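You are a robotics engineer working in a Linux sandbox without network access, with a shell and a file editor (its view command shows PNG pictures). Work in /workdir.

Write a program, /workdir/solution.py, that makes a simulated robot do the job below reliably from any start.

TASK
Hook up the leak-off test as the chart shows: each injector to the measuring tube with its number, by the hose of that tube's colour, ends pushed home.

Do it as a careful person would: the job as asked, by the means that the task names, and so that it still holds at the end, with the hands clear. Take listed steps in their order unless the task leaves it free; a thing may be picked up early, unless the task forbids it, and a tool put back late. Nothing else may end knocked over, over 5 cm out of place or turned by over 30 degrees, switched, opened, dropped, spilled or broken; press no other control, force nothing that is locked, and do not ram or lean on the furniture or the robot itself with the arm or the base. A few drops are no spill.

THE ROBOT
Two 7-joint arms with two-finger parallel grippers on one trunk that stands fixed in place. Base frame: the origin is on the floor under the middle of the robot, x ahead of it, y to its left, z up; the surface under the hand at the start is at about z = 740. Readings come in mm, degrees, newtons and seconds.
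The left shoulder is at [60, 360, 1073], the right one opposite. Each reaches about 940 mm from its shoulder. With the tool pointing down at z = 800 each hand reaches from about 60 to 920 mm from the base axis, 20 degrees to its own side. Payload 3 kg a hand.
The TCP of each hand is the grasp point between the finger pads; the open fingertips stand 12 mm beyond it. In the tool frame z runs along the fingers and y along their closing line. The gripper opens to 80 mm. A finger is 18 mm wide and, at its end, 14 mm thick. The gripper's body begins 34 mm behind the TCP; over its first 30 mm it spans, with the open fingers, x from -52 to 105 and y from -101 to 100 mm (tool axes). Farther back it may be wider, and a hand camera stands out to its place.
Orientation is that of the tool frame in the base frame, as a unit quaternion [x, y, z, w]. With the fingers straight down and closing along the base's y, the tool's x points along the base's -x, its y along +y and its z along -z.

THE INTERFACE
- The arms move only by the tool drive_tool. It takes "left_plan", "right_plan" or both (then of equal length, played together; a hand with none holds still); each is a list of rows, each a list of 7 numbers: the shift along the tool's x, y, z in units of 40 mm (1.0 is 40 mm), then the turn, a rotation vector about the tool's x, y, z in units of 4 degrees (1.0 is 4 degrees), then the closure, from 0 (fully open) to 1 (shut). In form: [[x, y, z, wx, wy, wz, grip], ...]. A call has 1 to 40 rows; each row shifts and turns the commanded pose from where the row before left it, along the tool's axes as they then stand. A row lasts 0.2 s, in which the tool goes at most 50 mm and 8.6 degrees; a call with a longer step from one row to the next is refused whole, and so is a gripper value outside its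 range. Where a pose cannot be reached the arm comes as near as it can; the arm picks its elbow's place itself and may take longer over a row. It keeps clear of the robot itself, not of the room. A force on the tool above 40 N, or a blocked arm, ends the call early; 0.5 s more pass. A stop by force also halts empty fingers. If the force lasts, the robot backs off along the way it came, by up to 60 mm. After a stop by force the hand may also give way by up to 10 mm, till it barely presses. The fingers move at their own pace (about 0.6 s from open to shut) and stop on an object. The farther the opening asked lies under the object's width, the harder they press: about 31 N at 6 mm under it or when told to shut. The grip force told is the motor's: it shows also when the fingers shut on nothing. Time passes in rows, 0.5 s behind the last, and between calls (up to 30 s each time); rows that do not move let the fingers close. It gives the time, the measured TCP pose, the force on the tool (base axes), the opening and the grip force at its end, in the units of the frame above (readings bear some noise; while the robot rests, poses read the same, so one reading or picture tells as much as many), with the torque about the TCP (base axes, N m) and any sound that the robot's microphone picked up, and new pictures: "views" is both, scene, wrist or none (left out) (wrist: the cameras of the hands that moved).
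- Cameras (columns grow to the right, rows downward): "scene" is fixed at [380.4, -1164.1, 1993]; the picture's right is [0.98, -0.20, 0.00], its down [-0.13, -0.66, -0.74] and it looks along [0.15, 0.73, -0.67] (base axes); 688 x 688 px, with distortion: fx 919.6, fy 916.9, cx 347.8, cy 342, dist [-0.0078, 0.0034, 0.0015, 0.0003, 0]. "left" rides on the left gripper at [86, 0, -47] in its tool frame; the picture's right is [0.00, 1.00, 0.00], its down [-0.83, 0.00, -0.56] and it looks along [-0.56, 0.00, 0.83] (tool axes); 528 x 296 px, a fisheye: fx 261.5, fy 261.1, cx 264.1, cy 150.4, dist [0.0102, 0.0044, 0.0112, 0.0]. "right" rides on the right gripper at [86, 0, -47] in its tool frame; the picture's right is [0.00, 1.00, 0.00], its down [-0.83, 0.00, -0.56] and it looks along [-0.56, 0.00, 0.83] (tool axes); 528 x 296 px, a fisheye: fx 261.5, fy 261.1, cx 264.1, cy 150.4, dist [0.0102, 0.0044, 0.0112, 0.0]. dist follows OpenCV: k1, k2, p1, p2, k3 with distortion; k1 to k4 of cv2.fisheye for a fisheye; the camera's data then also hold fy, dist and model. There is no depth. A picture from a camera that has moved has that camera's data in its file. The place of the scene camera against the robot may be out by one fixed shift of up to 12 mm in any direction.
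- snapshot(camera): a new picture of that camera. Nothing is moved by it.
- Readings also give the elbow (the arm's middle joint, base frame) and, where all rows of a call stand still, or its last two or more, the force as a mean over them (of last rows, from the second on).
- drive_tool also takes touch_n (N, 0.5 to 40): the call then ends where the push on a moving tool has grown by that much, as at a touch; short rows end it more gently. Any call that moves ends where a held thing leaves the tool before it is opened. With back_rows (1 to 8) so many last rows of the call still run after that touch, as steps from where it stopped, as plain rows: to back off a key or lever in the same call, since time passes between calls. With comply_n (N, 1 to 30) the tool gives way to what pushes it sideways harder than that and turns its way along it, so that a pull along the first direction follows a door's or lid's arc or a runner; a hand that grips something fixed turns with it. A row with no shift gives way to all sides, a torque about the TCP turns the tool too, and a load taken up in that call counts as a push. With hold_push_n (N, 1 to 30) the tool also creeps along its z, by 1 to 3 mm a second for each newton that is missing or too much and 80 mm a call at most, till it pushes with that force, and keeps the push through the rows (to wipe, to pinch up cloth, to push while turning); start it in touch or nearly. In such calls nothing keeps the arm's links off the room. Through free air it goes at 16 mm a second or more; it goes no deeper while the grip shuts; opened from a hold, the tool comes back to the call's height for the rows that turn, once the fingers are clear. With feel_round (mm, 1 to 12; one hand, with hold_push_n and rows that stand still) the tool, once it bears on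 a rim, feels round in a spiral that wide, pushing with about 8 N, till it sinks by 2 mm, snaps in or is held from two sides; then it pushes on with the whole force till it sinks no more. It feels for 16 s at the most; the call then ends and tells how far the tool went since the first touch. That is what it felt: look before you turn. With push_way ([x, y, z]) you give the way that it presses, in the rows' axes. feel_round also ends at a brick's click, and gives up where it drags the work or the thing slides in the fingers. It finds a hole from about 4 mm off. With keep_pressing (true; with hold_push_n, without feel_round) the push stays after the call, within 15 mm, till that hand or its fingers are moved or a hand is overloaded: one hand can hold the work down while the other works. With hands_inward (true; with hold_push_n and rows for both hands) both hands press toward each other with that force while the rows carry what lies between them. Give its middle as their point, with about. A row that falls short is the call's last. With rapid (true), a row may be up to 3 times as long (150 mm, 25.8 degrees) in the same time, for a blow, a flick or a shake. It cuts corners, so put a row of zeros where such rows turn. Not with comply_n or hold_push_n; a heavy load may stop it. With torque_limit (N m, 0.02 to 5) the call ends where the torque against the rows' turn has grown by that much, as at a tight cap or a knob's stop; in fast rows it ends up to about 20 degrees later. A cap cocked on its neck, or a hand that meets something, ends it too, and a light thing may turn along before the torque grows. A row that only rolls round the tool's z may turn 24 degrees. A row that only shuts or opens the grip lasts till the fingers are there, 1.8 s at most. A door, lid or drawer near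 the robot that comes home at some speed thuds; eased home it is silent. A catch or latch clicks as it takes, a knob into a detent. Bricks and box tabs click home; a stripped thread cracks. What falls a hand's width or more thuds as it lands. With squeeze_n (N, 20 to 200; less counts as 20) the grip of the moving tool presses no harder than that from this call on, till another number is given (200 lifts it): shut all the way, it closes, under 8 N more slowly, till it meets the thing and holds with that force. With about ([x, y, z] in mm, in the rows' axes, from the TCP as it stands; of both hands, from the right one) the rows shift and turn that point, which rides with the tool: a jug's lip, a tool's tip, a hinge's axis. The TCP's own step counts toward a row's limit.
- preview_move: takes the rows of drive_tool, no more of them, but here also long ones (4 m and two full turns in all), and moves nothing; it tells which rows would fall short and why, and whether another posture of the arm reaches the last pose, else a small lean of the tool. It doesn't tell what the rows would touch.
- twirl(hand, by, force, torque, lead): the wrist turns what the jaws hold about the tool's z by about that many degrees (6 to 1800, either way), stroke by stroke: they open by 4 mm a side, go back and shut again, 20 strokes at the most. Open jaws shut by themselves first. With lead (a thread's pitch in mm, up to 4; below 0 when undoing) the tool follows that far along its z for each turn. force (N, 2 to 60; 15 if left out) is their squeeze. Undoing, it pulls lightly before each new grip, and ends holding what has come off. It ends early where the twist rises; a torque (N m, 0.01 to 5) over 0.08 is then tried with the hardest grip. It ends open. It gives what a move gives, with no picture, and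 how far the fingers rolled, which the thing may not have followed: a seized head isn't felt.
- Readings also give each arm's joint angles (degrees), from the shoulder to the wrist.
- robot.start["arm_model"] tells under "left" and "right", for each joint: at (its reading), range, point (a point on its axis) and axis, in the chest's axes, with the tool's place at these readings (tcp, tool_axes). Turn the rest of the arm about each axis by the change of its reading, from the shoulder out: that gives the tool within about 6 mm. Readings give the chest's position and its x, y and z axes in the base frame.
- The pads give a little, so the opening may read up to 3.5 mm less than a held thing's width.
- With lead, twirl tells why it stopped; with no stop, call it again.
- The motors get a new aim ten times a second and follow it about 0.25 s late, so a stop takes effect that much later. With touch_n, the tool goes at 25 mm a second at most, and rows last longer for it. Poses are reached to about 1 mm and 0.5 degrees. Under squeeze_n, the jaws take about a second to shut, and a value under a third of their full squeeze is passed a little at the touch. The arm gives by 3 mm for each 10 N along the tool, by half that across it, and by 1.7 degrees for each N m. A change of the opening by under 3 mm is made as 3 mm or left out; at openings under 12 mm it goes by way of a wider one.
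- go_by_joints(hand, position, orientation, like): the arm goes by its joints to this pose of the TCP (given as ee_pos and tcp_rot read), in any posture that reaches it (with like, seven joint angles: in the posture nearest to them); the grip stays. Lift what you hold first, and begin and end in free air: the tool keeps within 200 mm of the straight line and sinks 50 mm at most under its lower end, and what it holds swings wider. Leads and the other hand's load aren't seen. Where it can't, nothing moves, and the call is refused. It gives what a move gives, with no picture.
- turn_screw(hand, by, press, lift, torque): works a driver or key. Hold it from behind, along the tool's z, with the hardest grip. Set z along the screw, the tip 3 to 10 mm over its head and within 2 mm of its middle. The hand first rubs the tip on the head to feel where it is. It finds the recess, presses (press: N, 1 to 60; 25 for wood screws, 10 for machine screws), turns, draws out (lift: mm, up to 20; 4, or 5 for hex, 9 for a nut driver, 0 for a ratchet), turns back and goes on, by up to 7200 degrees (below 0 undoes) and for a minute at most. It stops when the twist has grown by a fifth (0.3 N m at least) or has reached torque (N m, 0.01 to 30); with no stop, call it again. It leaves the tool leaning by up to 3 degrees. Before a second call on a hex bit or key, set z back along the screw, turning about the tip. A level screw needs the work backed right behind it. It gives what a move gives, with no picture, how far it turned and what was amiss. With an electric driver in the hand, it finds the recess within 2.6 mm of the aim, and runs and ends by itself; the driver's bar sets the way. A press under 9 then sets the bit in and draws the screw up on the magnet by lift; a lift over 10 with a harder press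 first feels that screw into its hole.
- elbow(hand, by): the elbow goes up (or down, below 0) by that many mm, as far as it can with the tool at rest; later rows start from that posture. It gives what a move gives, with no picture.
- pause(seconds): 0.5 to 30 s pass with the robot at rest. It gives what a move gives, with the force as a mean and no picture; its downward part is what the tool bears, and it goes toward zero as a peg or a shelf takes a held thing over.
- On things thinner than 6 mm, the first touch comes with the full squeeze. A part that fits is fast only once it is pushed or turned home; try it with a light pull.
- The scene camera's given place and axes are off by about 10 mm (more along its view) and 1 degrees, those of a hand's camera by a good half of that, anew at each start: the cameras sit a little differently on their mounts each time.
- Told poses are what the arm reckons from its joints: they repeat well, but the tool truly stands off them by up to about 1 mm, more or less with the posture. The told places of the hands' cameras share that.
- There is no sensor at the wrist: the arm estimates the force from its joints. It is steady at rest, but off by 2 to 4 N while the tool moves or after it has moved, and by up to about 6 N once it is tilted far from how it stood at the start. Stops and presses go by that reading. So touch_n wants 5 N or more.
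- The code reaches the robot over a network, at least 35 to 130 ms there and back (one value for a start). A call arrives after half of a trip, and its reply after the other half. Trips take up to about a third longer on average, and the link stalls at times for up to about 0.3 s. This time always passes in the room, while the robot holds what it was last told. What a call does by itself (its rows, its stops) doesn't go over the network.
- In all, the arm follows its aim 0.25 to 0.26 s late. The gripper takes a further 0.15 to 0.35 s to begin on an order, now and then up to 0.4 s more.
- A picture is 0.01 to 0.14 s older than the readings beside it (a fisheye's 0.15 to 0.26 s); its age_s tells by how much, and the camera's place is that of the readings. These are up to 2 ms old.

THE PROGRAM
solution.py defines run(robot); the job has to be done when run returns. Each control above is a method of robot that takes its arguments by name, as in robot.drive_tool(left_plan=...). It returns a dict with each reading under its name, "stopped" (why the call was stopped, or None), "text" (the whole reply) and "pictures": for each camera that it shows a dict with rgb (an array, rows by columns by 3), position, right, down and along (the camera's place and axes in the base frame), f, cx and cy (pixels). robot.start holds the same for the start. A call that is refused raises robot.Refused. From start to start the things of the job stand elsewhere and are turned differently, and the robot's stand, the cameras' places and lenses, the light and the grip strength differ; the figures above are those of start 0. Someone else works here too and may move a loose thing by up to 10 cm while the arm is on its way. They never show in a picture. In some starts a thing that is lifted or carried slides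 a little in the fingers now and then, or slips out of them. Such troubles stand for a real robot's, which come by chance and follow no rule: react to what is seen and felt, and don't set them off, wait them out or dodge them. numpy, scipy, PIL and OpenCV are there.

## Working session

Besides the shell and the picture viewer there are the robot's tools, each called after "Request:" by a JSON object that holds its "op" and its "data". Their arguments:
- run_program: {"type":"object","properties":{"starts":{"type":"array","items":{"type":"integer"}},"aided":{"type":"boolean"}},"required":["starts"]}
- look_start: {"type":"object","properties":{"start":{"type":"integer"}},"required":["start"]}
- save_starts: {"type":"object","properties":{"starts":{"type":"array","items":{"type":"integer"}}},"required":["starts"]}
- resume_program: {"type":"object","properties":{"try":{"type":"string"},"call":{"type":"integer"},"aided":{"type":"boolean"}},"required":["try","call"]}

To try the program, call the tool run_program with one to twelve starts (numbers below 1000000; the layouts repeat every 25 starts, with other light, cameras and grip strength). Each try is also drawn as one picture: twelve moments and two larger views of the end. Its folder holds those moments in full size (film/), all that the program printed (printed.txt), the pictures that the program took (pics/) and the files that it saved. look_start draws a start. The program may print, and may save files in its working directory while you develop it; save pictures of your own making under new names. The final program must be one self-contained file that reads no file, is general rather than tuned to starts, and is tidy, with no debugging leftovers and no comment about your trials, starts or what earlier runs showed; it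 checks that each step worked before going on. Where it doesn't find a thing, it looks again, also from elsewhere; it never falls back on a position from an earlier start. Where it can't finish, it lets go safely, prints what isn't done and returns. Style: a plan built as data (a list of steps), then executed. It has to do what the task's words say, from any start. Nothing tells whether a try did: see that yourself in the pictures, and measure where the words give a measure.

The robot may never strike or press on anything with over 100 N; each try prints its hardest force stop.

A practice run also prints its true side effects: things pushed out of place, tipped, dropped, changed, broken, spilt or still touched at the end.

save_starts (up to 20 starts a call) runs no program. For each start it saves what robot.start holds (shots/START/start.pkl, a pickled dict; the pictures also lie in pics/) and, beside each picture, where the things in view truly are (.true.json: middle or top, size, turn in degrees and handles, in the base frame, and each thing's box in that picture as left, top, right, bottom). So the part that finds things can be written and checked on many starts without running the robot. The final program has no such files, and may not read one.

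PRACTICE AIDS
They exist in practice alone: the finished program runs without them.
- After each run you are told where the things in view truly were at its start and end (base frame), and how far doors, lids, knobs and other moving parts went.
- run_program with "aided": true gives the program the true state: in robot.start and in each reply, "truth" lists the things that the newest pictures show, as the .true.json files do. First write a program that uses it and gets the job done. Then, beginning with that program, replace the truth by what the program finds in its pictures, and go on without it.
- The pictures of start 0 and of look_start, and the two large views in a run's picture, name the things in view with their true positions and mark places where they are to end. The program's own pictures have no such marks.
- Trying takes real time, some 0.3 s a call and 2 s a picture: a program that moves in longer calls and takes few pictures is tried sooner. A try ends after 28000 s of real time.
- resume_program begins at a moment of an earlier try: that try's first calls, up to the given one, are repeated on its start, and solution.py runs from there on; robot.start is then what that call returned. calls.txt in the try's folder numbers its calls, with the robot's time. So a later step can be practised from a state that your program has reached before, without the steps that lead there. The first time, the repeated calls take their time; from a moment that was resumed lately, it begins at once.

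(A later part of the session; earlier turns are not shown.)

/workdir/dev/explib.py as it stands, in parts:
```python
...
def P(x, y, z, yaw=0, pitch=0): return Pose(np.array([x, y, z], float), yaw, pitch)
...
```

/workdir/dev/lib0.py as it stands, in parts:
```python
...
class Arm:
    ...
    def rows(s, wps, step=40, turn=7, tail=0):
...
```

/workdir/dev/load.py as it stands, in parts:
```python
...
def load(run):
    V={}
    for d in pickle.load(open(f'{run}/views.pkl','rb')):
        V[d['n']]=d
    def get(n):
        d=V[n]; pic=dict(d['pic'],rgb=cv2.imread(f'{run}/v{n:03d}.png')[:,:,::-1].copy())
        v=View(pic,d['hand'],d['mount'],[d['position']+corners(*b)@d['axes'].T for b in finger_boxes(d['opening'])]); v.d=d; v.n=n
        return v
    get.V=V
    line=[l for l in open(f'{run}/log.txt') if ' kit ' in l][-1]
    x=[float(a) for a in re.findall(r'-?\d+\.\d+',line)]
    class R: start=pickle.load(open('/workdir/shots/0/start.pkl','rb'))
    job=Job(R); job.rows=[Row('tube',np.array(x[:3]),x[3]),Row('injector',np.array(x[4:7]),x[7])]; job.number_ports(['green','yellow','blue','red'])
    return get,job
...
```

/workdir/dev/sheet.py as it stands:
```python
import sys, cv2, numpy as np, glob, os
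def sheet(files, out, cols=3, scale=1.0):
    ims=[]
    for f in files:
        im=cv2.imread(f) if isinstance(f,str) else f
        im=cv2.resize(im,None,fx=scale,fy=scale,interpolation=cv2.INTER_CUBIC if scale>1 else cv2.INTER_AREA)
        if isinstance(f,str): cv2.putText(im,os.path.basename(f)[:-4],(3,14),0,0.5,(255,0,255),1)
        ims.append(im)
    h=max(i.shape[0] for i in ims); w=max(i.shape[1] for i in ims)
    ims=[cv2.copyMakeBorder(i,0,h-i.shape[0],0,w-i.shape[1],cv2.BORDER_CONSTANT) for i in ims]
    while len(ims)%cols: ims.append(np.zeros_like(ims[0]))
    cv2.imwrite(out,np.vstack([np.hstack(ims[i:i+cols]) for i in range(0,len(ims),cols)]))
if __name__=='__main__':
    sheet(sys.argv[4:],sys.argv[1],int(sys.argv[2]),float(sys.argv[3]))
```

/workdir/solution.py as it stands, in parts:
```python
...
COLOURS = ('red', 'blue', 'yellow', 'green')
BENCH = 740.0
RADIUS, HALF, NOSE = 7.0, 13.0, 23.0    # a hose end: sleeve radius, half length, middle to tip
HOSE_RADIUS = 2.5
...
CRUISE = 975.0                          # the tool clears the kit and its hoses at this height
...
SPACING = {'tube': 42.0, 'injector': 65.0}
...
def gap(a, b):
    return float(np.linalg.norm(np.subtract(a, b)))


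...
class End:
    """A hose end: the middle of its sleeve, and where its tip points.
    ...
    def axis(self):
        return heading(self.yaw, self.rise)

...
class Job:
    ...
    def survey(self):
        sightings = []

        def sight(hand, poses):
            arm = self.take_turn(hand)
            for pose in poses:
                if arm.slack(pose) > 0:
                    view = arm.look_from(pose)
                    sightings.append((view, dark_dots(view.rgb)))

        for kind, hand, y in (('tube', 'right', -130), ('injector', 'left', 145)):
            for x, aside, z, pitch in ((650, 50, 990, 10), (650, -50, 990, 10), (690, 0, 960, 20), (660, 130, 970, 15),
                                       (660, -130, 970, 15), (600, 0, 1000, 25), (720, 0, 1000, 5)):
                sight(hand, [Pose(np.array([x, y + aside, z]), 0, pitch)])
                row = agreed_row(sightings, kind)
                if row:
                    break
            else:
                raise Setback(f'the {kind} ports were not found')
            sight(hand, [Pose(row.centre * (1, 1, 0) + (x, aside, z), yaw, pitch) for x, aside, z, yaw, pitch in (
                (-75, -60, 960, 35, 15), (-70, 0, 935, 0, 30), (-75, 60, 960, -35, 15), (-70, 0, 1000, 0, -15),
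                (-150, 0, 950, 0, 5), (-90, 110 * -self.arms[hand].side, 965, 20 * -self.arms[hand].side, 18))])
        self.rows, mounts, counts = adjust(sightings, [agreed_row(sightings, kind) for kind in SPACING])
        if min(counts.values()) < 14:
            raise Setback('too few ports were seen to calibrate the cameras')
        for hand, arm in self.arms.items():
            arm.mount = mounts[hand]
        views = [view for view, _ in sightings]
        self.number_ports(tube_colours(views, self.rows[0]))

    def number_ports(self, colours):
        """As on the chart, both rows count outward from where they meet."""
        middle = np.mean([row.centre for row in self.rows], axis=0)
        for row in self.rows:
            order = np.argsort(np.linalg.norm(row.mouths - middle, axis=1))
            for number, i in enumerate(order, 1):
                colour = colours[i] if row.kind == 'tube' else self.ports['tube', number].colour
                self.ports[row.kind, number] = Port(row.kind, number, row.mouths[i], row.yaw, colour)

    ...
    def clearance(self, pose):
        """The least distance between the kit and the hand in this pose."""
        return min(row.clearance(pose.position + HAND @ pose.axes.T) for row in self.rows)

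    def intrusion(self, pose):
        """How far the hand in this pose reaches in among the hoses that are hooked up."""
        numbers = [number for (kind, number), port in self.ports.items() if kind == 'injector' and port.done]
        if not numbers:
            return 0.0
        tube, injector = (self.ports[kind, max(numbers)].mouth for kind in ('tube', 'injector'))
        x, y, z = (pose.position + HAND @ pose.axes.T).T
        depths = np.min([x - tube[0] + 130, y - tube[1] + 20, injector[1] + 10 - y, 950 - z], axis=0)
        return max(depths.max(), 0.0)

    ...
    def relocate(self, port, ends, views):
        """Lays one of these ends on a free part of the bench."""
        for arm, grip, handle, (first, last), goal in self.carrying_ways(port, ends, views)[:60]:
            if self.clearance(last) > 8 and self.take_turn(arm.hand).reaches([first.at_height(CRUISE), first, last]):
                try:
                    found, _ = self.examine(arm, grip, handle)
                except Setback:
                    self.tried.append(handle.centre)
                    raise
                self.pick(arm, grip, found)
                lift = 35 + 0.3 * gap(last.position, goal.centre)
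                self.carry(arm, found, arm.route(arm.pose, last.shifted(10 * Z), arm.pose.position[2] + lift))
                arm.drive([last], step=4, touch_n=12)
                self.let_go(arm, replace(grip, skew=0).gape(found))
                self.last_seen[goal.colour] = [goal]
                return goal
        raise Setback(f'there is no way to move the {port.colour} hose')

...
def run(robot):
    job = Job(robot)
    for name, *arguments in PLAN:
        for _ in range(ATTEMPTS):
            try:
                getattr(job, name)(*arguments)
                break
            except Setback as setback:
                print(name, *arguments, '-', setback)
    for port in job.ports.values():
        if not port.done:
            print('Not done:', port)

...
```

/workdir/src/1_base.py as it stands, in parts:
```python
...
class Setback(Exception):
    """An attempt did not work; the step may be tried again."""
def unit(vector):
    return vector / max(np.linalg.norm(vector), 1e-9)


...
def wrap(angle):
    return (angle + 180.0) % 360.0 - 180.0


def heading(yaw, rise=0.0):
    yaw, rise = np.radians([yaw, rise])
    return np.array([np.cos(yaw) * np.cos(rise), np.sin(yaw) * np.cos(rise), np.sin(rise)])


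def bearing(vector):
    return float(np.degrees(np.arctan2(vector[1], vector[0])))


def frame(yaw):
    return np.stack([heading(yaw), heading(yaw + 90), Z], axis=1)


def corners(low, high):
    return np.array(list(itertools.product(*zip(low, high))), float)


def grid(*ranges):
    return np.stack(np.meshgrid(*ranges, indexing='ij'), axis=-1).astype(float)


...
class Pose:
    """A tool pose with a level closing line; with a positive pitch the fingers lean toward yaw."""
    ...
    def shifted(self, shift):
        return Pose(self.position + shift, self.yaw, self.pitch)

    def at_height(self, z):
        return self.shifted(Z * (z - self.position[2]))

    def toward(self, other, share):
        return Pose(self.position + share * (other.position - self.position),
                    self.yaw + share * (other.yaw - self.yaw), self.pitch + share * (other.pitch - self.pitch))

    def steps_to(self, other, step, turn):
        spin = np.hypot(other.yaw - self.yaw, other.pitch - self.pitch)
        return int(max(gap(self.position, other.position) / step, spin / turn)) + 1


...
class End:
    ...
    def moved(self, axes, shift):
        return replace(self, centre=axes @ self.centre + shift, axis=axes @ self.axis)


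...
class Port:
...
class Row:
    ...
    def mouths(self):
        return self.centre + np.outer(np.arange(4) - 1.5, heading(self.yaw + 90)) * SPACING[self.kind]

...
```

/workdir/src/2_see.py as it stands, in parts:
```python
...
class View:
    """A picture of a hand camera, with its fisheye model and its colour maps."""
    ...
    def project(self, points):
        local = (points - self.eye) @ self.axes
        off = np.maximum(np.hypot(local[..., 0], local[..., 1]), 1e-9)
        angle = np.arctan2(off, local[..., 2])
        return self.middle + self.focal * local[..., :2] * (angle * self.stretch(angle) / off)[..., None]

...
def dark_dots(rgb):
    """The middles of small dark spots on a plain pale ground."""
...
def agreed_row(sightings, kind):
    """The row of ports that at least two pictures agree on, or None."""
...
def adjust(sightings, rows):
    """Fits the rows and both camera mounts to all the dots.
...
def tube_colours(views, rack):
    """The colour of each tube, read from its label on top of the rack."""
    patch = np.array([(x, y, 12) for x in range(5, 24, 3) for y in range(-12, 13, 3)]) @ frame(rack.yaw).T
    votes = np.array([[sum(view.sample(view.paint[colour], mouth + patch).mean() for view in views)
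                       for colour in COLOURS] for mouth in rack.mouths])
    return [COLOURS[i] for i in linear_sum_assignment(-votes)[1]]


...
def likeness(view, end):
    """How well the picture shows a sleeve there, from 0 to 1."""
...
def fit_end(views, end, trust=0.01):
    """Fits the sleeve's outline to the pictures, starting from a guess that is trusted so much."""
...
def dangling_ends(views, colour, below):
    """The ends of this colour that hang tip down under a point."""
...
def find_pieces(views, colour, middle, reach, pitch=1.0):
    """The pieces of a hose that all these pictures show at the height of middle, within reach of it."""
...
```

View /workdir/v/a.png

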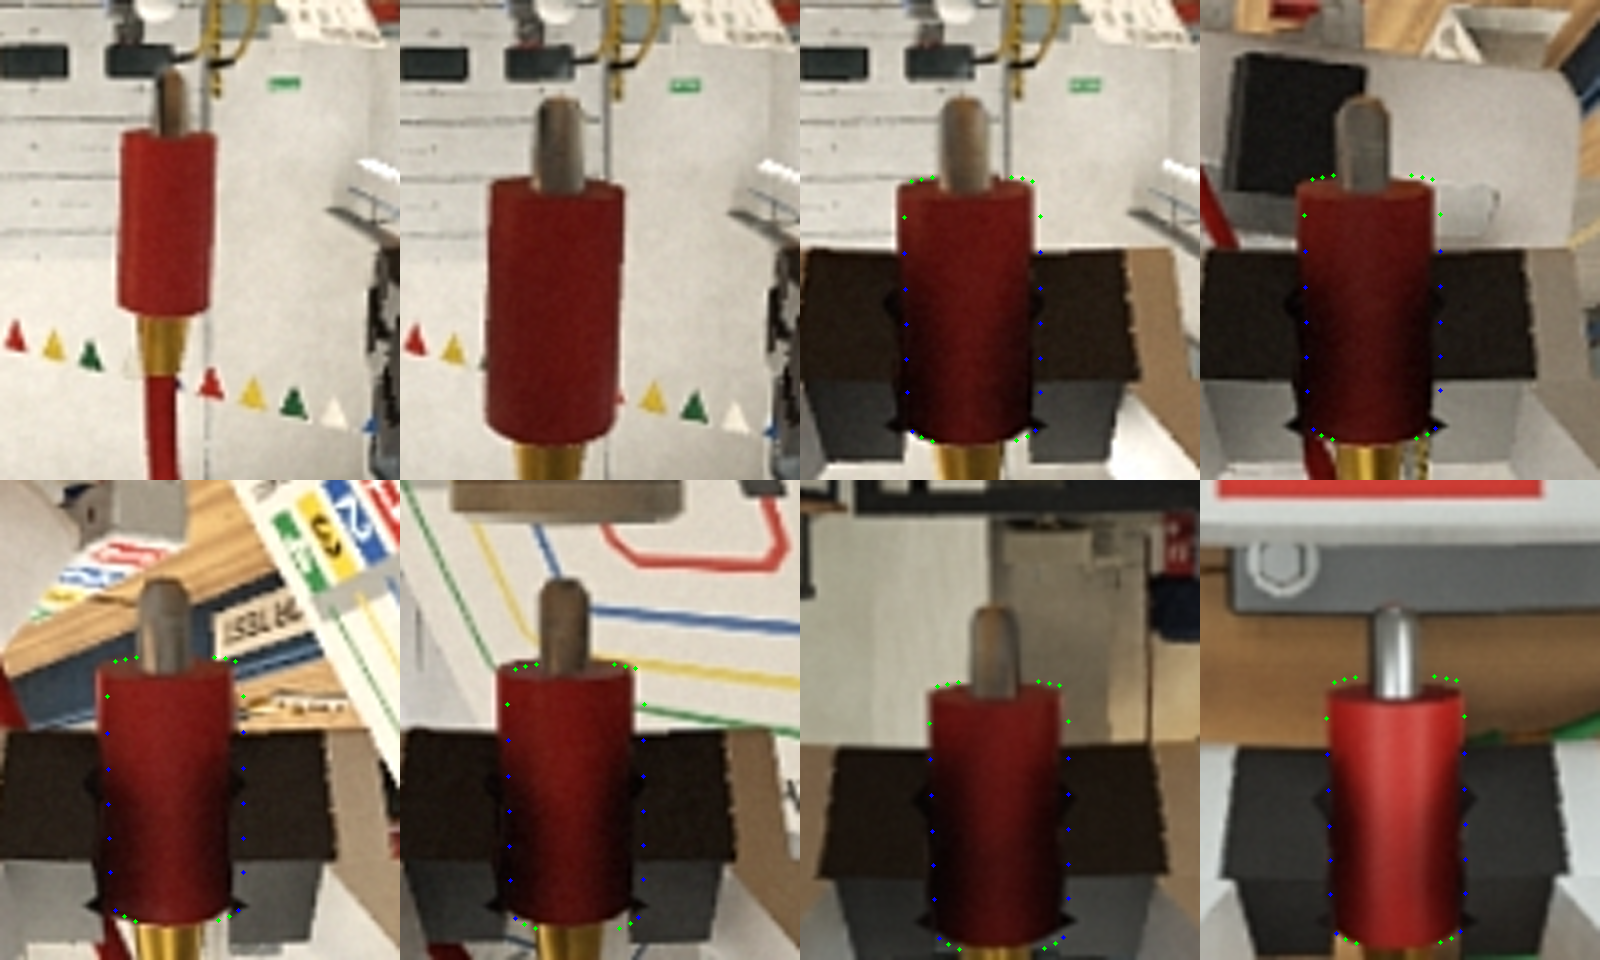

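```bash
cd /workdir && cat > src/3_arm.py <<'E'
# ---------------------------------------------------------------- the arms

def lattice(low, high, step=14):
    return grid(*[np.linspace(a, b, int((b - a) // step) + 2) for a, b in zip(low, high)]).reshape(-1, 3)


def finger_boxes(opening):
    """The pads and their brackets, as pairs of opposite corners in the tool frame."""
    half = opening / 2
    return [np.array(box) * (1, side, 1) for side in (-1, 1)
            for box in (((-9.5, half, -8), (9.5, half + 14, 12)), ((-11, half + 3, -34), (11, half + 30, -8)))]


HAND = np.vstack([lattice((-32, -101, -100), (32, 101, -34), 22), lattice((-52, -30, -110), (105, 30, -40), 22),
                  *[lattice(*np.sort(box, axis=0), 12) for box in finger_boxes(20)]])
GRIP = End('', np.array([0.6, 0.0, 8.3]), heading(0, 40))   # how a hose end is to lie in the tool frame


def pose_for(end, yaw, held=GRIP):
    """The tool pose at this yaw in which an end that is held so comes to be where this one is."""
    lean = np.arctan2(end.axis @ heading(yaw), -end.axis[2]) + np.arctan2(held.axis[0], held.axis[2])
    pose = Pose(end.centre, yaw, np.degrees(lean))
    return pose.shifted(-pose.axes @ held.centre)


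class Arm:
    """The readings of one arm, where it was last told to be, and what it holds."""

    def __init__(self, hand, start):
        self.hand = hand
        self.side = 1 if hand == 'left' else -1
        self.mount = np.zeros(6)
        self.gape = 80.0
        self.held = None    # a hose end in the tool frame, as long as it lies fit for plugging
        self.pose = Pose(np.zeros(3))
        self.read(start)
        self.resync()

    def read(self, reply):
        self.position = np.array(reply[f'{self.hand}_ee_pos'], float)
        self.axes = Rotation.from_quat(reply[f'{self.hand}_tcp_rot']).as_matrix()
        self.force = np.array(reply[f'{self.hand}_force'], float)
        self.opening = reply[f'{self.hand}_opening']
        if not self.on_sleeve:
            self.held = None

    @property
    def loaded(self):
        return self.gape == 0 and self.opening > 1.8

    @property
    def on_sleeve(self):
        return self.gape == 0 and abs(self.opening - 2 * RADIUS + 1.2) < 2.2

    def resync(self):
        yaw = self.pose.yaw + wrap(bearing(self.axes[:, 1]) - 90 - self.pose.yaw)
        pitch = np.degrees(np.arctan2(self.axes[:, 2] @ heading(yaw), -self.axes[2, 2]))
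        self.pose = Pose(self.position, yaw, pitch)
        self.aim = self.position, self.axes

    def unwound(self, pose):
        """The same pose with its yaw inside the range of this wrist."""
        return Pose(pose.position, wrap(pose.yaw + 60 * self.side) - 60 * self.side, pose.pitch)

    def slack(self, pose):
        """A rough measure of how far inside this arm's reach a pose lies."""
        wrist = pose.position - 207 * pose.axes[:, 2] - (60, 360 * self.side, 1073)
        spin = 160 - abs(self.unwound(pose).yaw + 60 * self.side)
        return min(705 - np.hypot(np.hypot(*wrist[:2]) - 88, wrist[2]), 3 * spin)

    def row_to(self, pose):
        """The next row of a plan, which takes the aim on to this pose."""
        position, axes = self.aim
        shift = (pose.position - position) @ axes / 40
        spin = Rotation.from_matrix(axes.T @ pose.axes).as_rotvec(degrees=True) / 4
        self.pose, self.aim = pose, (pose.position, pose.axes)
        return [float(value) for value in (*shift, *spin, 1 - self.gape / 80)]

    def over_to(self, goal):
        """A path that rises, crosses above everything on the bench, and comes down."""
        return [pose.at_height(max(pose.position[2], CRUISE)) for pose in (self.pose, goal)] + [goal]

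    def backed(self, distance):
        return self.pose.shifted(-distance * self.pose.axes[:, 2])

    def facing(self, x, aside, z, pitch, yaw=80.0):
        """A pose so far to this arm's own side, with the fingers toward the other side."""
        return Pose(np.array([x, aside * self.side, z]), -yaw * self.side, pitch)


class Rig:
    """Plays paths of tool poses on one arm or on both, and takes pictures."""

    def __init__(self, robot):
        self.robot = robot
        self.left, self.right = self.arms = [Arm(hand, robot.start) for hand in ('left', 'right')]
        self.sounds = ''

    def other(self, arm):
        return self.right if arm is self.left else self.left

    def call(self, control, **arguments):
        reply = getattr(self.robot, control)(**arguments)
        for arm in self.arms:
            arm.read(reply)
        self.sounds += ''.join(line for line in reply['text'].splitlines() if line.startswith('heard'))
        return reply['stopped']

    def drive(self, paths, step=44.0, turn=8.0, **options):
        """Plays a path for each of these arms, in step; returns why it was stopped, if it was."""
        plans = {f'{arm.hand}_plan': [] for arm in paths}
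        for goals in list(zip(*paths.values())) + [[path[-1] for path in paths.values()]]:
            legs = [(arm, arm.pose, arm.unwound(goal)) for arm, goal in zip(paths, goals)]
            count = max(start.steps_to(goal, step, turn) for _, start, goal in legs)
            for arm, start, goal in legs:
                plans[f'{arm.hand}_plan'] += [arm.row_to(start.toward(goal, (i + 1) / count)) for i in range(count)]
        for first in range(0, max(map(len, plans.values())), 40):
            stopped = self.call('drive_tool', **{name: rows[first:first + 40] for name, rows in plans.items()}, **options)
            if stopped:
                for arm in paths:
                    arm.resync()
                return stopped
        return None

    def move(self, paths, step=44.0, turn=8.0):
        """Plays paths through free air, and checks that the hands arrived and lost nothing."""
        loaded = [arm for arm in self.arms if arm.loaded]
        for _ in range(2):
            stopped = self.drive(paths, step, turn)
            if not all(arm.loaded for arm in loaded):
                raise Setback('the hose slipped out of the fingers')
            if stopped:
                raise Setback(f'the move was stopped: {stopped}')
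            if all(gap(arm.position, arm.pose.position) < 4.5 for arm in paths):
                return
            paths = {arm: path[-1:] for arm, path in paths.items()}
            for arm in paths:
                arm.resync()
        raise Setback('a hand did not get where it was sent')

    def jaws(self, arm, gape):
        if gape != arm.gape:
            arm.gape = gape
            self.call('drive_tool', **{f'{arm.hand}_plan': [[0.0] * 6 + [1 - gape / 80]]})

    def look(self, arm):
        picture = self.robot.snapshot(camera=arm.hand)['pictures'][arm.hand]
        fingers = [arm.position + corners(*box) @ arm.axes.T for box in finger_boxes(arm.opening)]
        return View(picture, arm.hand, arm.mount, fingers)

    def look_from(self, arm, path, step=44.0):
        self.move({arm: path}, step)
        return self.look(arm)
E
cat > src/4_job.py <<'E'
# ---------------------------------------------------------------- the job

PLUGGING_YAW = {'tube': 180.0, 'injector': -45.0}
PROBES = ((0, 0), (3, 0), (-3, 0), (0, 3), (0, -3))


class Job(Rig):
    def __init__(self, robot):
        super().__init__(robot)
        self.rows, self.ports = [], {}
        self.overview = []
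        self.tried = []
        self.takes = 0

    def stand_aside(self, *arms):
        self.move({arm: arm.over_to(arm.facing(450, 480, 1110, 15, 45)) for arm in arms})

    # ---- the kit

    def survey(self):
        """Finds the two rows of ports, and calibrates each hand camera on the row at its side."""
        sightings = []

        def sight(arm, pose):
            if arm.slack(pose) > 0:
                view = self.look_from(arm, arm.over_to(pose))
                sightings.append((view, dark_dots(view.rgb)))

        for kind, arm in (('tube', self.right), ('injector', self.left)):
            self.stand_aside(self.other(arm))
            for x, aside, z, pitch in ((650, 50, 990, 10), (650, -50, 990, 10), (690, 0, 960, 20), (660, 130, 970, 15),
                                       (660, -130, 970, 15), (600, 0, 1000, 25), (720, 0, 1000, 5)):
                sight(arm, Pose(np.array([x, 140 * arm.side + aside, z]), 0, pitch))
                row = agreed_row(sightings, kind)
                if row:
                    break
            else:
                raise Setback(f'the {kind} ports were not found')
            for x, aside, z, yaw, pitch in ((-75, -60, 960, 35, 15), (-70, 0, 935, 0, 30), (-75, 60, 960, -35, 15),
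                                            (-70, 0, 1000, 0, -15), (-150, 0, 950, 0, 5),
                                            (-90, -110 * arm.side, 965, -20 * arm.side, 18)):
                sight(arm, Pose(row.centre * (1, 1, 0) + (x, aside, z), yaw, pitch))
        self.rows, mounts, counts = adjust(sightings, [agreed_row(sightings, kind) for kind in SPACING])
        if min(counts.values()) < 14:
            raise Setback('too few ports were seen to calibrate the cameras')
        for arm in self.arms:
            arm.mount = mounts[arm.hand]
        self.number_ports(tube_colours([view for view, _ in sightings], self.rows[0]))

    def number_ports(self, colours):
        """As on the chart, both rows count outward from where they meet."""
        self.middle = np.mean([row.centre for row in self.rows], axis=0)
        for row in self.rows:
            order = np.argsort(np.linalg.norm(row.mouths - self.middle, axis=1))
            for number, i in enumerate(order, 1):
                colour = colours[i] if row.kind == 'tube' else self.ports['tube', number].colour
                self.ports[row.kind, number] = Port(row.kind, number, row.mouths[i], row.yaw, colour)

    def pair(self, number):
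        return [self.ports[kind, number] for kind in SPACING]

    def hooked(self, number):
        return bool(self.ports) and all(port.done for port in self.pair(number))

    def clearance(self, pose):
        """The least distance between the kit and the hand in this pose."""
        return min(row.clearance(pose.position + HAND @ pose.axes.T) for row in self.rows)

    def intrusion(self, pose):
        """How far the hand in this pose reaches in among the hoses that are hooked up."""
        sides = [port.mouth[1] for port in self.ports.values() if self.hooked(port.number)]
        if not sides:
            return 0.0
        x, y, z = (pose.position + HAND @ pose.axes.T).T
        depths = np.min([x - self.middle[0] + 200, y - min(sides) + 40, max(sides) + 40 - y, 950 - z], axis=0)
        return max(depths.max(), 0.0)

    def look_over(self, x=-140, y=0, pitch=-25):
        """A picture of each half of the bench, from above."""
        self.move({arm: arm.over_to(Pose(self.middle * (1, 1, 0) + (x, y + 230 * arm.side, CRUISE), 0, pitch))
                   for arm in self.arms})
        for arm in self.arms:
            self.jaws(arm, 80.0)
        self.overview = [self.look(arm) for arm in self.arms]
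        return self.overview

    # ---- getting a hose off the bench

    def best_hold(self, pieces, arms, near=None):
        """The cost, arm, tool pose and piece of the safest grip on one of these pieces of hose."""
        def doubt(piece):
            return (400 * piece.clutter + 80 * (1 - piece.score) + (piece.centre[2] - BENCH)
                    + 80 * sum(gap(piece.centre, spot) < 25 for spot in self.tried)
                    + (0.0 if near is None else 0.2 * gap(piece.centre, near)))

        holds = []
        for piece, arm, turn in itertools.product(sorted(pieces, key=doubt)[:150], arms, (0, 180)):
            pose = Pose(piece.centre, piece.yaw + turn).at_height(max(piece.centre[2] + 4, BENCH + 12.6))
            room, slack = self.clearance(pose), min(arm.slack(pose), arm.slack(pose.at_height(CRUISE)))
            if room > 8 and slack > 10:
                cost = (doubt(piece) + self.intrusion(pose) - min(room, 30) - min(slack, 60) / 3
                        + abs(wrap(pose.yaw + 80 * arm.side)) / 5 - arm.side * pose.position[1] / 30)
                holds.append((cost, arm, pose, piece))
        return min(holds, key=lambda hold: hold[0], default=(np.inf, None, None, None))

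    def search(self, colour):
        """The arm and the pose by which the hose may be gripped, judging from afar."""
        middle = np.array([self.middle[0] - 140, self.middle[1], BENCH + HOSE_RADIUS])
        pieces = []
        for lookout in ((), (-200, 100, -15), (-200, -100, -15), (-90, 0, -30)):
            for view in (self.overview if self.overview and not lookout else self.look_over(*lookout)):
                pieces += find_pieces([view], colour, middle, (220, 640), pitch=1.5)
            cost, arm, pose, _ = self.best_hold(pieces, self.arms)
            if cost < 90:
                break
        self.overview = []
        if not arm:
            raise Setback(f'no part of the {colour} hose lies open to a grip')
        return arm, pose

    def examine(self, arm, colour, rough):
        """The pose by which to grip the hose, measured in pictures from close above it."""
        views = []
        for ahead, aside, up in ((15, -35, 100), (15, 35, 100), (-25, 0, 90)):
            pose = Pose(rough.position + frame(rough.yaw) @ (ahead, aside, up), rough.yaw, -15)
            while self.clearance(pose) < 20 or self.intrusion(pose) > self.intrusion(rough) + 15:
                pose = pose.shifted(10 * Z)
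            rise = [level.at_height(max(arm.position[2], pose.position[2])) for level in (arm.pose, pose)]
            views.append(self.look_from(arm, rise + [pose] if views else arm.over_to(pose)))
        for heights in ((0, 4, 8), range(12, 70, 4)):
            levels = [rough.at_height(BENCH + HOSE_RADIUS + height).position for height in heights]
            pieces = [piece for level in levels for piece in find_pieces(views, colour, level, (90, 90))]
            cost, _, pose, piece = self.best_hold(pieces, [arm], rough.position)
            if cost < 200:
                return pose
        self.tried.append(rough.position)
        raise Setback(f'the {colour} hose cannot be gripped where it was seen')

    def pick(self, colour):
        arm, rough = self.search(colour)
        self.stand_aside(self.other(arm))
        pose = self.examine(arm, colour, rough)
        self.tried.append(pose.position)
        self.jaws(arm, 19.0)
        height = max(arm.position[2], pose.position[2] + 70)
        self.move({arm: [arm.pose.at_height(height), pose.at_height(height), pose.shifted(14 * Z)]}, step=25)
        pose = pose.shifted(arm.pose.position - arm.position)
        self.drive({arm: [pose]}, step=4, touch_n=12)
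        if arm.position[2] < pose.position[2] + 3:
            self.jaws(arm, 0.0)
        if not arm.loaded or arm.opening > 2 * HOSE_RADIUS + 1:
            self.jaws(arm, 19.0)
            self.move({arm: [arm.pose.shifted(20 * Z), arm.pose.at_height(CRUISE)]}, step=25)
            raise Setback(f'the grip missed the {colour} hose')
        top = self.hoist_pose(arm)
        self.move({arm: [arm.pose.shifted(140 * Z), top.shifted(Y * (pose.position[1] - top.position[1]))]}, step=20, turn=5)

    def lift(self, number):
        """Gets the hose into a hand, with both of its ends out of their ports."""
        for port in self.pair(number):
            if port.done:
                self.unplug(port)
        if not any(arm.loaded for arm in self.arms):
            self.pick(self.pair(number)[0].colour)

    # ---- taking the ends in the air

    def hoist_pose(self, arm):
        return arm.facing(min(self.middle[0] - 150, 615), 70, HOIST, 28)

    def spot_end(self, taker, holder, colour):
        """The dangling end that is easiest to take, judging from afar."""
        views = []
        for ahead, z in ((-170, 1130), (-50, 1160), (70, 1120), (-110, 1060), (20, 1220)):
            position = np.array([holder.position[0] + ahead, holder.position[1] + 370 * taker.side, z])
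            views.append(self.look_from(taker, taker.over_to(Pose(position, bearing(holder.position - position), 48))))
            ends = dangling_ends(views, colour, holder.position) if len(views) > 2 else []
            low = [end for end in ends if end.centre[2] < holder.position[2] - 140]
            if low and (len(low) > 1 or low[0].centre[2] < holder.position[2] - 330 or len(views) > 3):
                return max(low, key=lambda end: taker.side * end.centre[1])
        raise Setback(f'no dangling end of the {colour} hose is seen')

    def take(self, taker, holder, colour):
        """Grips a dangling end by its sleeve."""
        self.jaws(taker, 80.0)
        end = self.spot_end(taker, holder, colour)
        yaw, views = -taker.side * (80, 65, 95)[self.takes % 3], []
        self.takes += 1
        for turn in (-35, 35):
            pose = Pose(end.centre - 70 * heading(yaw + turn) + 35 * Z, yaw + turn, 35)
            views.append(self.look_from(taker, [pose.shifted(-60 * heading(yaw)), pose], step=30))
        end = fit_end(views, end)
        self.jaws(taker, 42.0)
        for back in (45, 0):
            if end.score < 0.5:
                break
            views.append(self.look_from(taker, [pose_for(end, yaw).shifted(-back * heading(yaw))], step=14))
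            end = fit_end(views, end)
            end.score = likeness(views[-1], end)
        held = end.moved(taker.axes.T, -taker.position @ taker.axes)
        if end.score > 0.5 and gap(held.centre * (1, 0.3, 1), GRIP.centre) < 4:
            self.jaws(taker, 0.0)
        if not taker.on_sleeve:
            self.jaws(taker, 42.0)
            self.move({taker: [taker.pose.shifted(-110 * heading(yaw))]}, step=20)
            raise Setback(f'the dangling {colour} end was missed')
        taker.held = replace(held, centre=held.centre * (1, 0, 1), axis=unit(held.axis * (1, 0, 1)))
        self.takes = 0

    def take_ends(self, number):
        """Changes grips until each hand holds an end fit for plugging."""
        for _ in range(2):
            holder = max(self.arms, key=lambda arm: (arm.held is not None, arm.loaded))
            taker = self.other(holder)
            if taker.held:
                return
            top = self.hoist_pose(holder)
            if taker.loaded:
                beside = self.hoist_pose(taker).shifted(-60 * Z)
                self.move({holder: holder.over_to(top), taker: taker.over_to(beside)}, step=22, turn=6)
                self.jaws(taker, 60.0)
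                self.move({taker: [taker.pose.shifted(20 * Z), taker.pose.shifted(150 * taker.side * Y)]}, step=25)
            else:
                self.stand_aside(taker)
                self.move({holder: holder.over_to(top)}, step=22, turn=6)
            self.take(taker, holder, self.pair(number)[0].colour)

    # ---- plugging

    def arm_for(self, port):
        return self.right if port.kind == 'tube' else self.left

    def push_home(self, arm, port, home):
        """Pushes the held end in by stages, feeling round for the hole; tells whether it snapped home."""
        across = np.array([np.cross(home.axes[:, 1], port.inward), home.axes[:, 1]])
        for probe in PROBES:
            line = home.shifted(probe @ across)
            self.move({arm: [line.shifted(-(TIP + 5) * port.inward)]}, step=6)
            line = line.shifted(arm.pose.position - arm.position)
            self.sounds, unloaded = '', arm.force
            for depth in range(-4, 21, 4):
                self.drive({arm: [line.shifted(depth * port.inward)]}, step=2, touch_n=24)
                short, push = (home.position - arm.position) @ port.inward, (unloaded - arm.force) @ port.inward
                self.note(short, push)
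                if 'snap' in self.sounds:
                    return True
                if not arm.on_sleeve or push > 30:
                    return False
                if short > TIP - 2.3:
                    break
            else:
                return False
            self.move({arm: [line.shifted(-(TIP + 5) * port.inward)]}, step=6)
        return False

    def note(self, *a):
        pass

    def plug(self, kind, number):
        port = self.ports[kind, number]
        arm = self.arm_for(port)
        if not arm.held:
            raise Setback(f'the end for {kind} {number} is not held')
        home = pose_for(port.seat, port.yaw + PLUGGING_YAW[kind], arm.held)
        before = home.shifted(-45 * port.inward)
        waiting = self.left.facing(self.middle[0] - 130, self.ports['tube', number].mouth[1] + 300, 1030, 30, 60)
        if kind == 'tube':
            self.move({self.left: [waiting.shifted(80 * Z - 60 * Y), waiting],
                       self.right: [Pose(before.position * (1, 1, 0) + (-90, 0, 1060), 130), before.at_height(980)]}, step=24, turn=6)
        else:
            self.move({arm: [before.shifted(40 * Z - 50 * X)]}, step=20, turn=5)
        self.move({arm: [before]}, step=16, turn=5)
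        if not self.push_home(arm, port, home):
            arm.held = None
            self.move({arm: [before, before.at_height(980) if kind == 'tube' else waiting]}, step=12, turn=5)
            raise Setback(f'the end did not snap into {kind} {number}')
        self.drive({arm: [Pose(arm.position + port.inward, home.yaw, home.pitch)]}, step=4)
        self.jaws(arm, 23.0)
        port.done = True
        view = self.look_from(arm, [arm.backed(50)], step=15)
        self.note('seated', likeness(view, port.seat))
        self.move({arm: [arm.backed(60)]}, step=25)
        self.stand_aside(arm)

    def unplug(self, port):
        """Pulls a seated end out, so that the other end of its hose can be taken in the air."""
        arm = self.arm_for(port)
        home = pose_for(port.seat, port.yaw + PLUGGING_YAW[port.kind])
        self.jaws(arm, 25.0)
        self.move({arm: arm.over_to(home.shifted(-100 * home.axes[:, 2]))})
        self.move({arm: [home.shifted(-15 * home.axes[:, 2])]}, step=15)
        self.drive({arm: [home.shifted(arm.pose.position - arm.position)]}, step=3, touch_n=12)
        self.jaws(arm, 0.0)
        port.done = False
        if arm.on_sleeve:
            self.move({arm: [home.shifted(-20 * port.inward), home.shifted(-45 * port.inward)]}, step=3)
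            arm.held = GRIP if arm.on_sleeve else None
        else:
            self.jaws(arm, 25.0)
            self.move({arm: [arm.backed(100)]}, step=15)

    def inspect(self):
        """Checks that every end that was plugged is still in its port."""
        views = []
        for lookout in ((), (-200, 60, 0), (-200, -60, 0)):
            views += self.look_over(*lookout)
            self.note([round(max(likeness(view, port.seat) for view in views), 2) for port in self.ports.values() if port.done])
            missing = [port for port in self.ports.values()
                       if port.done and max(likeness(view, port.seat) for view in views) < 0.3]
            if not missing:
                return
        for port in missing:
            port.done = False
        raise Setback(f'an end came out again: {missing[0]}')

    def let_go(self):
        """Lays whatever the hands hold on the bench, and takes them clear."""
        for arm in self.arms:
            if arm.loaded:
                if not self.other(arm).loaded:
                    self.stand_aside(self.other(arm))
                spot = arm.facing(self.middle[0] - 170, 200, BENCH + 80, 0)
                self.move({arm: arm.over_to(spot)}, step=20, turn=5)
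                self.jaws(arm, 60.0)
                self.stand_aside(arm)
        self.stand_aside(*self.arms)


# ---------------------------------------------------------------- the plan

@dataclass
class Stage:
    """Steps that are run in their order, and again from the first one until the goal is met."""
    goal: object
    steps: list
    attempts: int


def make_plan(job):
    plan = [Stage(lambda: bool(job.ports), [(job.survey,)], 2)]
    for number in (1, 2, 3, 4):
        steps = [(job.lift, number), (job.take_ends, number), (job.plug, 'tube', number),
                 (job.plug, 'injector', number), (job.inspect,)]
        plan.append(Stage(lambda number=number: job.hooked(number), steps, 6))
    return plan


def attempt(steps):
    try:
        for action, *arguments in steps:
            action(*arguments)
    except Setback as setback:
        print('Setback:', setback)


def run(robot):
    job = Job(robot)
    plan = make_plan(job)
    while stage := next((stage for stage in plan if stage.attempts and not stage.goal()), None):
        stage.attempts -= 1
        attempt(stage.steps)
        if not (stage.attempts or stage.goal()):
            attempt([(job.let_go,)])
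            if not job.ports:
                break
    attempt([(job.let_go,)])
    for port in job.ports.values():
        if not port.done:
            print('Not done:', port)
    if not job.ports:
        print('Not done: the kit was not found, no hose is hooked up')
E
cat > dev/debug.py <<'E'


# ======== debug wrapper (dev builds only)
import time as _time, pickle as _pickle, traceback as _tb
_LOG = open('log.txt', 'w'); _S = {'t': 0, 'n': 0, 'truth': None, 'views': []}
def _f(v):
    if isinstance(v, End): return f"End({v.colour[:1]} {np.round(v.centre,1).tolist()} {np.round(v.axis*100).astype(int).tolist()} s{v.score:.2f})"
    if isinstance(v, Piece): return f"Pc(z{v.centre[2]:.0f} s{v.score:.2f} c{v.clutter:.2f})"
    if isinstance(v, Pose): return f"P({np.round(v.position).astype(int).tolist()} {v.yaw:.0f} {v.pitch:.0f})"
    if isinstance(v, Arm): return v.hand[0].upper()
    if isinstance(v, View): return f"v{v.n}"
    if isinstance(v, Port): return f"{v.kind[0]}{v.number}"
    if isinstance(v, np.ndarray): return str(np.round(v, 1).tolist())
    if isinstance(v, (list, tuple)): return '[' + ' '.join(_f(x) for x in v) + ']'
    if isinstance(v, float): return f'{v:.2f}'
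    return str(v)
def say(*a): print(f"#{_S['n']} {_S['t']:.0f}s", *[_f(x) for x in a], file=_LOG, flush=True)
def _things():
    T = _S['truth'] or []
    return T.get('things', T) if isinstance(T, dict) else T
class _Proxy:
    def __init__(s, robot): s._r = robot; s.start = robot.start; s.Refused = robot.Refused
    def __getattr__(s, name):
        def call(**kw):
            r = getattr(s._r, name)(**kw); _S['n'] += 1
            _S['t'] = r.get('time_s', _S['t'])
            if r.get('truth'): _S['truth'] = r['truth']
            extra = [l for l in r['text'].split('\n') if l and not l.startswith(('time_s', 'left_', 'right_', 'chest', 'left joints', 'right joints', 'pictures', 'truth', 'stops so far'))]
            if name != 'snapshot' and (extra or r['stopped']) and extra != ['heard: snap']: say('   !!', ''.join(k[0].upper() for k in kw if 'plan' in k), str(extra)[:260])
            _S['last'] = r
            return r
        return call
def _trace(cls, name, enter=True):
    if not hasattr(cls, name): return
    f = getattr(cls, name)
    def g(self, *a, **k):
        if enter: say(name, *a)
        try: r = f(self, *a, **k)
        except Setback as e:
            if not getattr(e, 'told', 0): say('  XX', name, str(e)[:100]); e.told = 1
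            raise
        if r is not None: say('  ->', name, r)
        return r
    setattr(cls, name, g)
for _n in ('pick', 'plug', 'unplug', 'let_go', 'park'): _trace(Job, _n)
for _n in ('survey', 'best_hold', 'spot_end', 'take', 'take_ends', 'lift', 'inspect'): _trace(Job, _n, False)
Job.note = lambda self, *a: say('    ', *a)
_take = Job.take
def _take2(self, taker, holder, colour):
    _take(self, taker, holder, colour)
    E = [t for t in _things() if t['name'] == colour + ' hose end']
    t = min(E, key=lambda t: gap(t['centre'], taker.position)) if E else None
    say('   took', taker, taker.pose, taker.held, float(taker.opening), *(['true', (np.array(t['centre']) - taker.position) @ taker.axes] if t else []))
Job.take = _take2
_push = Job.push_home
def _push2(self, arm, port, home):
    if _S['truth']:
        self.look(arm); E = [t for t in _things() if t['name'] == port.colour + ' hose end']
        if E:
            t = min(E, key=lambda t: gap(t['centre'], arm.position)); say('   true held', (np.array(t['centre']) - arm.position) @ arm.axes, 'tilt', t['tilt'])
    return _push(self, arm, port, home)
Job.push_home = _push2
_look = Rig.look
def _look2(self, arm):
    v = _look(self, arm); v.n = _S['n']
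    _S['views'].append(dict(n=v.n, hand=arm.hand, position=arm.position, axes=arm.axes, opening=arm.opening, mount=arm.mount, pose=(arm.pose.position, arm.pose.yaw, arm.pose.pitch), truth=_things(), pic={k: x for k, x in _S['last']['pictures'][arm.hand].items() if k != 'rgb'}))
    cv2.imwrite(f'v{v.n:03d}.png', v.rgb[:, :, ::-1])
    return v
Rig.look = _look2
_drive = Rig.drive
def _drive2(self, paths, *a, **k):
    r = _drive(self, paths, *a, **k)
    for arm, path in paths.items():
        e = arm.position - path[-1].position
        if k.get('touch_n', 0) < 20 and (r or np.linalg.norm(e) > 4.5 or np.linalg.norm(arm.force) > 11): say('     drive', arm, path[-1], 'err', e, 'F', arm.force, 'o', float(arm.opening), np.round(_S['last'][arm.hand + '_joint angles']).astype(int))
    return r
Rig.drive = _drive2
_jaws = Rig.jaws
def _jaws2(self, arm, g):
    _jaws(self, arm, g)
    if g == 0 and arm.position[2] < 900: say('     shut', arm, arm.pose, 'z', float(arm.position[2]), 'F', arm.force, 'o', float(arm.opening))
Rig.jaws = _jaws2
_np = Job.number_ports
def _np2(self, c):
    _np(self, c); say('kit', [(r.centre, float(r.yaw)) for r in self.rows], [a.mount for a in self.arms], c)
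Job.number_ports = _np2
_run = run
def run(robot):
    t = _time.time()
    try: _run(_Proxy(robot))
    except Exception: print(_tb.format_exc()[-900:])
    _pickle.dump(_S['views'], open('views.pkl', 'wb'))
    print('calls', _S['n'], 'pics', len(_S['views']), 'sim', _S['t'], 'real', round(_time.time() - t))
E
cat > dev/t12.py <<'E'
exec(open('/workdir/dev/load.py').read())
ims=[]
for run,n,cols in (('010_start0',34,('red','green')),('010_start0',80,('blue','yellow')),('010_start13',34,COLOURS),('010_start9',34,COLOURS),('010_start3',32,COLOURS),('010_start0',39,('red',))):
    get,job=load('runs/'+run); v=get(n); im=v.rgb[:,:,::-1].copy()
    for c in cols:
        t=time.time(); P=find_pieces([v],c,np.array([job.middle[0]-140,job.middle[1],742.5]),(220,640),1.5); t1=time.time()
        cost,arm,pose,pc=job.best_hold(P,job.arms)
        for p in P: cv2.circle(im,tuple(v.project(p.centre).round().astype(int)),1,(255,255,255) if p.clutter<.03 else (0,0,0),-1)
        if arm:
            print(run,n,c,len(P),round(cost),arm.hand,pose.position.round(),pose.yaw,round(pc.score,2),round(pc.clutter,3),round(t1-t,1),round(time.time()-t1,1)); cv2.circle(im,tuple(v.project(pc.centre).round().astype(int)),6,(255,0,255),1)
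    ims.append(im)
sheet(ims,'v/a.png',3,1)
E
python3 dev/t12.py
```

```text
010_start0 34 red 55 -52 right [ 506. -246.  753.] 75.0 0.96 0.0 0.7 0.1
010_start0 34 green 44 -16 right [ 686. -329.  753.] 120.0 0.57 0.0 0.6 0.0
010_start0 80 blue 32 -33 left [641. 372. 753.] 270.0 0.69 0.0 0.6 0.0
010_start0 80 yellow 61 -50 left [547. 240. 753.] 277.5 0.93 0.0 0.6 0.1Traceback (most recent call last):
  File "/workdir/dev/t12.py", line 4, in <module>
    get,job=load('runs/'+run); v=get(n); im=v.rgb[:,:,::-1].copy()
                                 ~~~^^^
  File "<string>", line 11, in get
KeyError: 34
```

View /workdir/v/a.png

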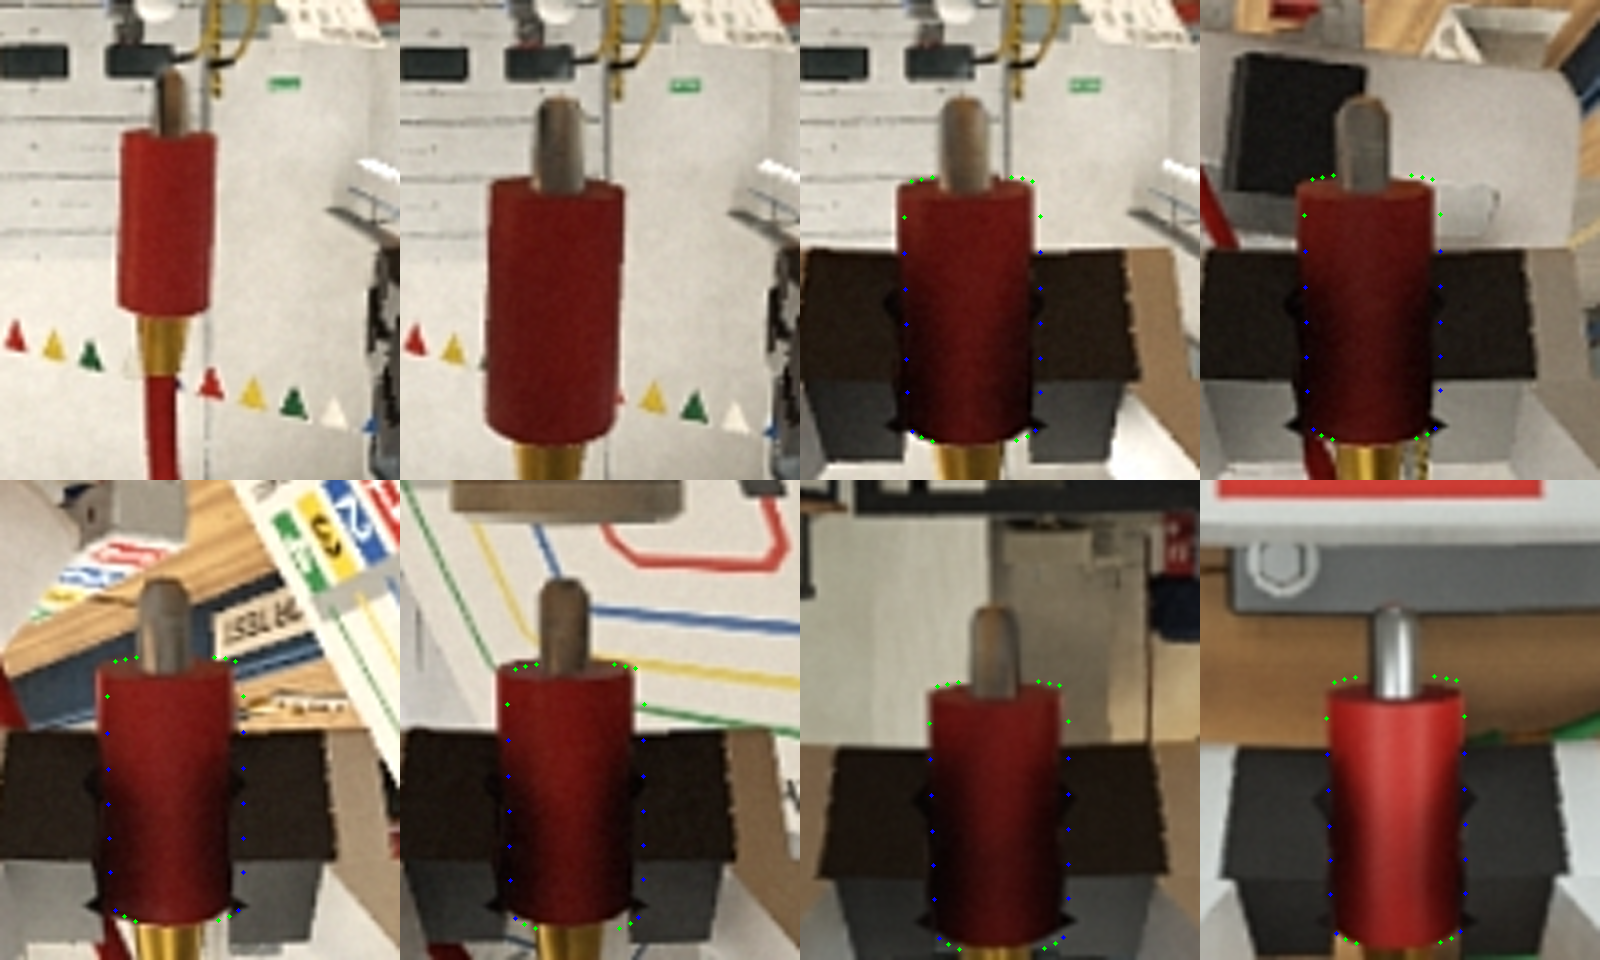

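```bash
cd /workdir && sed -i "s/v=get(n); im/v=get(min(k for k in get.V if k>=n)); im/" dev/t12.py && python3 dev/t12.py
```

```text
010_start0 34 red 55 -52 right [ 506. -246.  753.] 75.0 0.96 0.0 0.7 0.1
010_start0 34 green 44 -16 right [ 686. -329.  753.] 120.0 0.57 0.0 0.6 0.0
010_start0 80 blue 32 -33 left [641. 372. 753.] 270.0 0.69 0.0 0.6 0.0
010_start0 80 yellow 61 -50 left [547. 240. 753.] 277.5 0.93 0.0 0.6 0.1
010_start13 34 red 50 -41 right [ 662. -164.  753.] 45.0 0.93 0.0 0.6 0.1
010_start13 34 blue 24 -27 left [681. 304. 753.] 285.0 0.89 0.052 0.6 0.0
010_start13 34 yellow 45 -37 left [621. 156. 753.] 240.0 0.9 0.0 0.6 0.0
010_start13 34 green 45 -39 right [ 527. -131.  753.] 60.0 0.91 0.006 0.6 0.0
010_start9 34 red 28 -48 right [499. -95. 753.] 82.5 0.97 0.0 0.6 0.0
010_start9 34 blue 9 -19 left [598. 460. 753.] 270.0 0.47 0.0 0.6 0.0
010_start9 34 yellow 67 -52 left [505. 268. 753.] 285.0 0.96 0.0 0.6 0.1
010_start9 34 green 63 -28 right [586. -31. 753.] 67.5 0.78 0.0 0.6 0.1
010_start3 32 red 65 -53 right [ 559. -309.  753.] 75.0 0.95 0.0 0.6 0.1
010_start3 32 yellow 53 -42 left [552. 165. 753.] 292.5 0.9 0.0 0.6 0.1
010_start3 32 green 69 -40 right [ 657. -240.  753.] 67.5 0.83 0.0 0.6 0.1
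010_start0 39 red 16 -50 right [482. -90. 753.] 82.5 1.0 0.0 0.6 0.0
```

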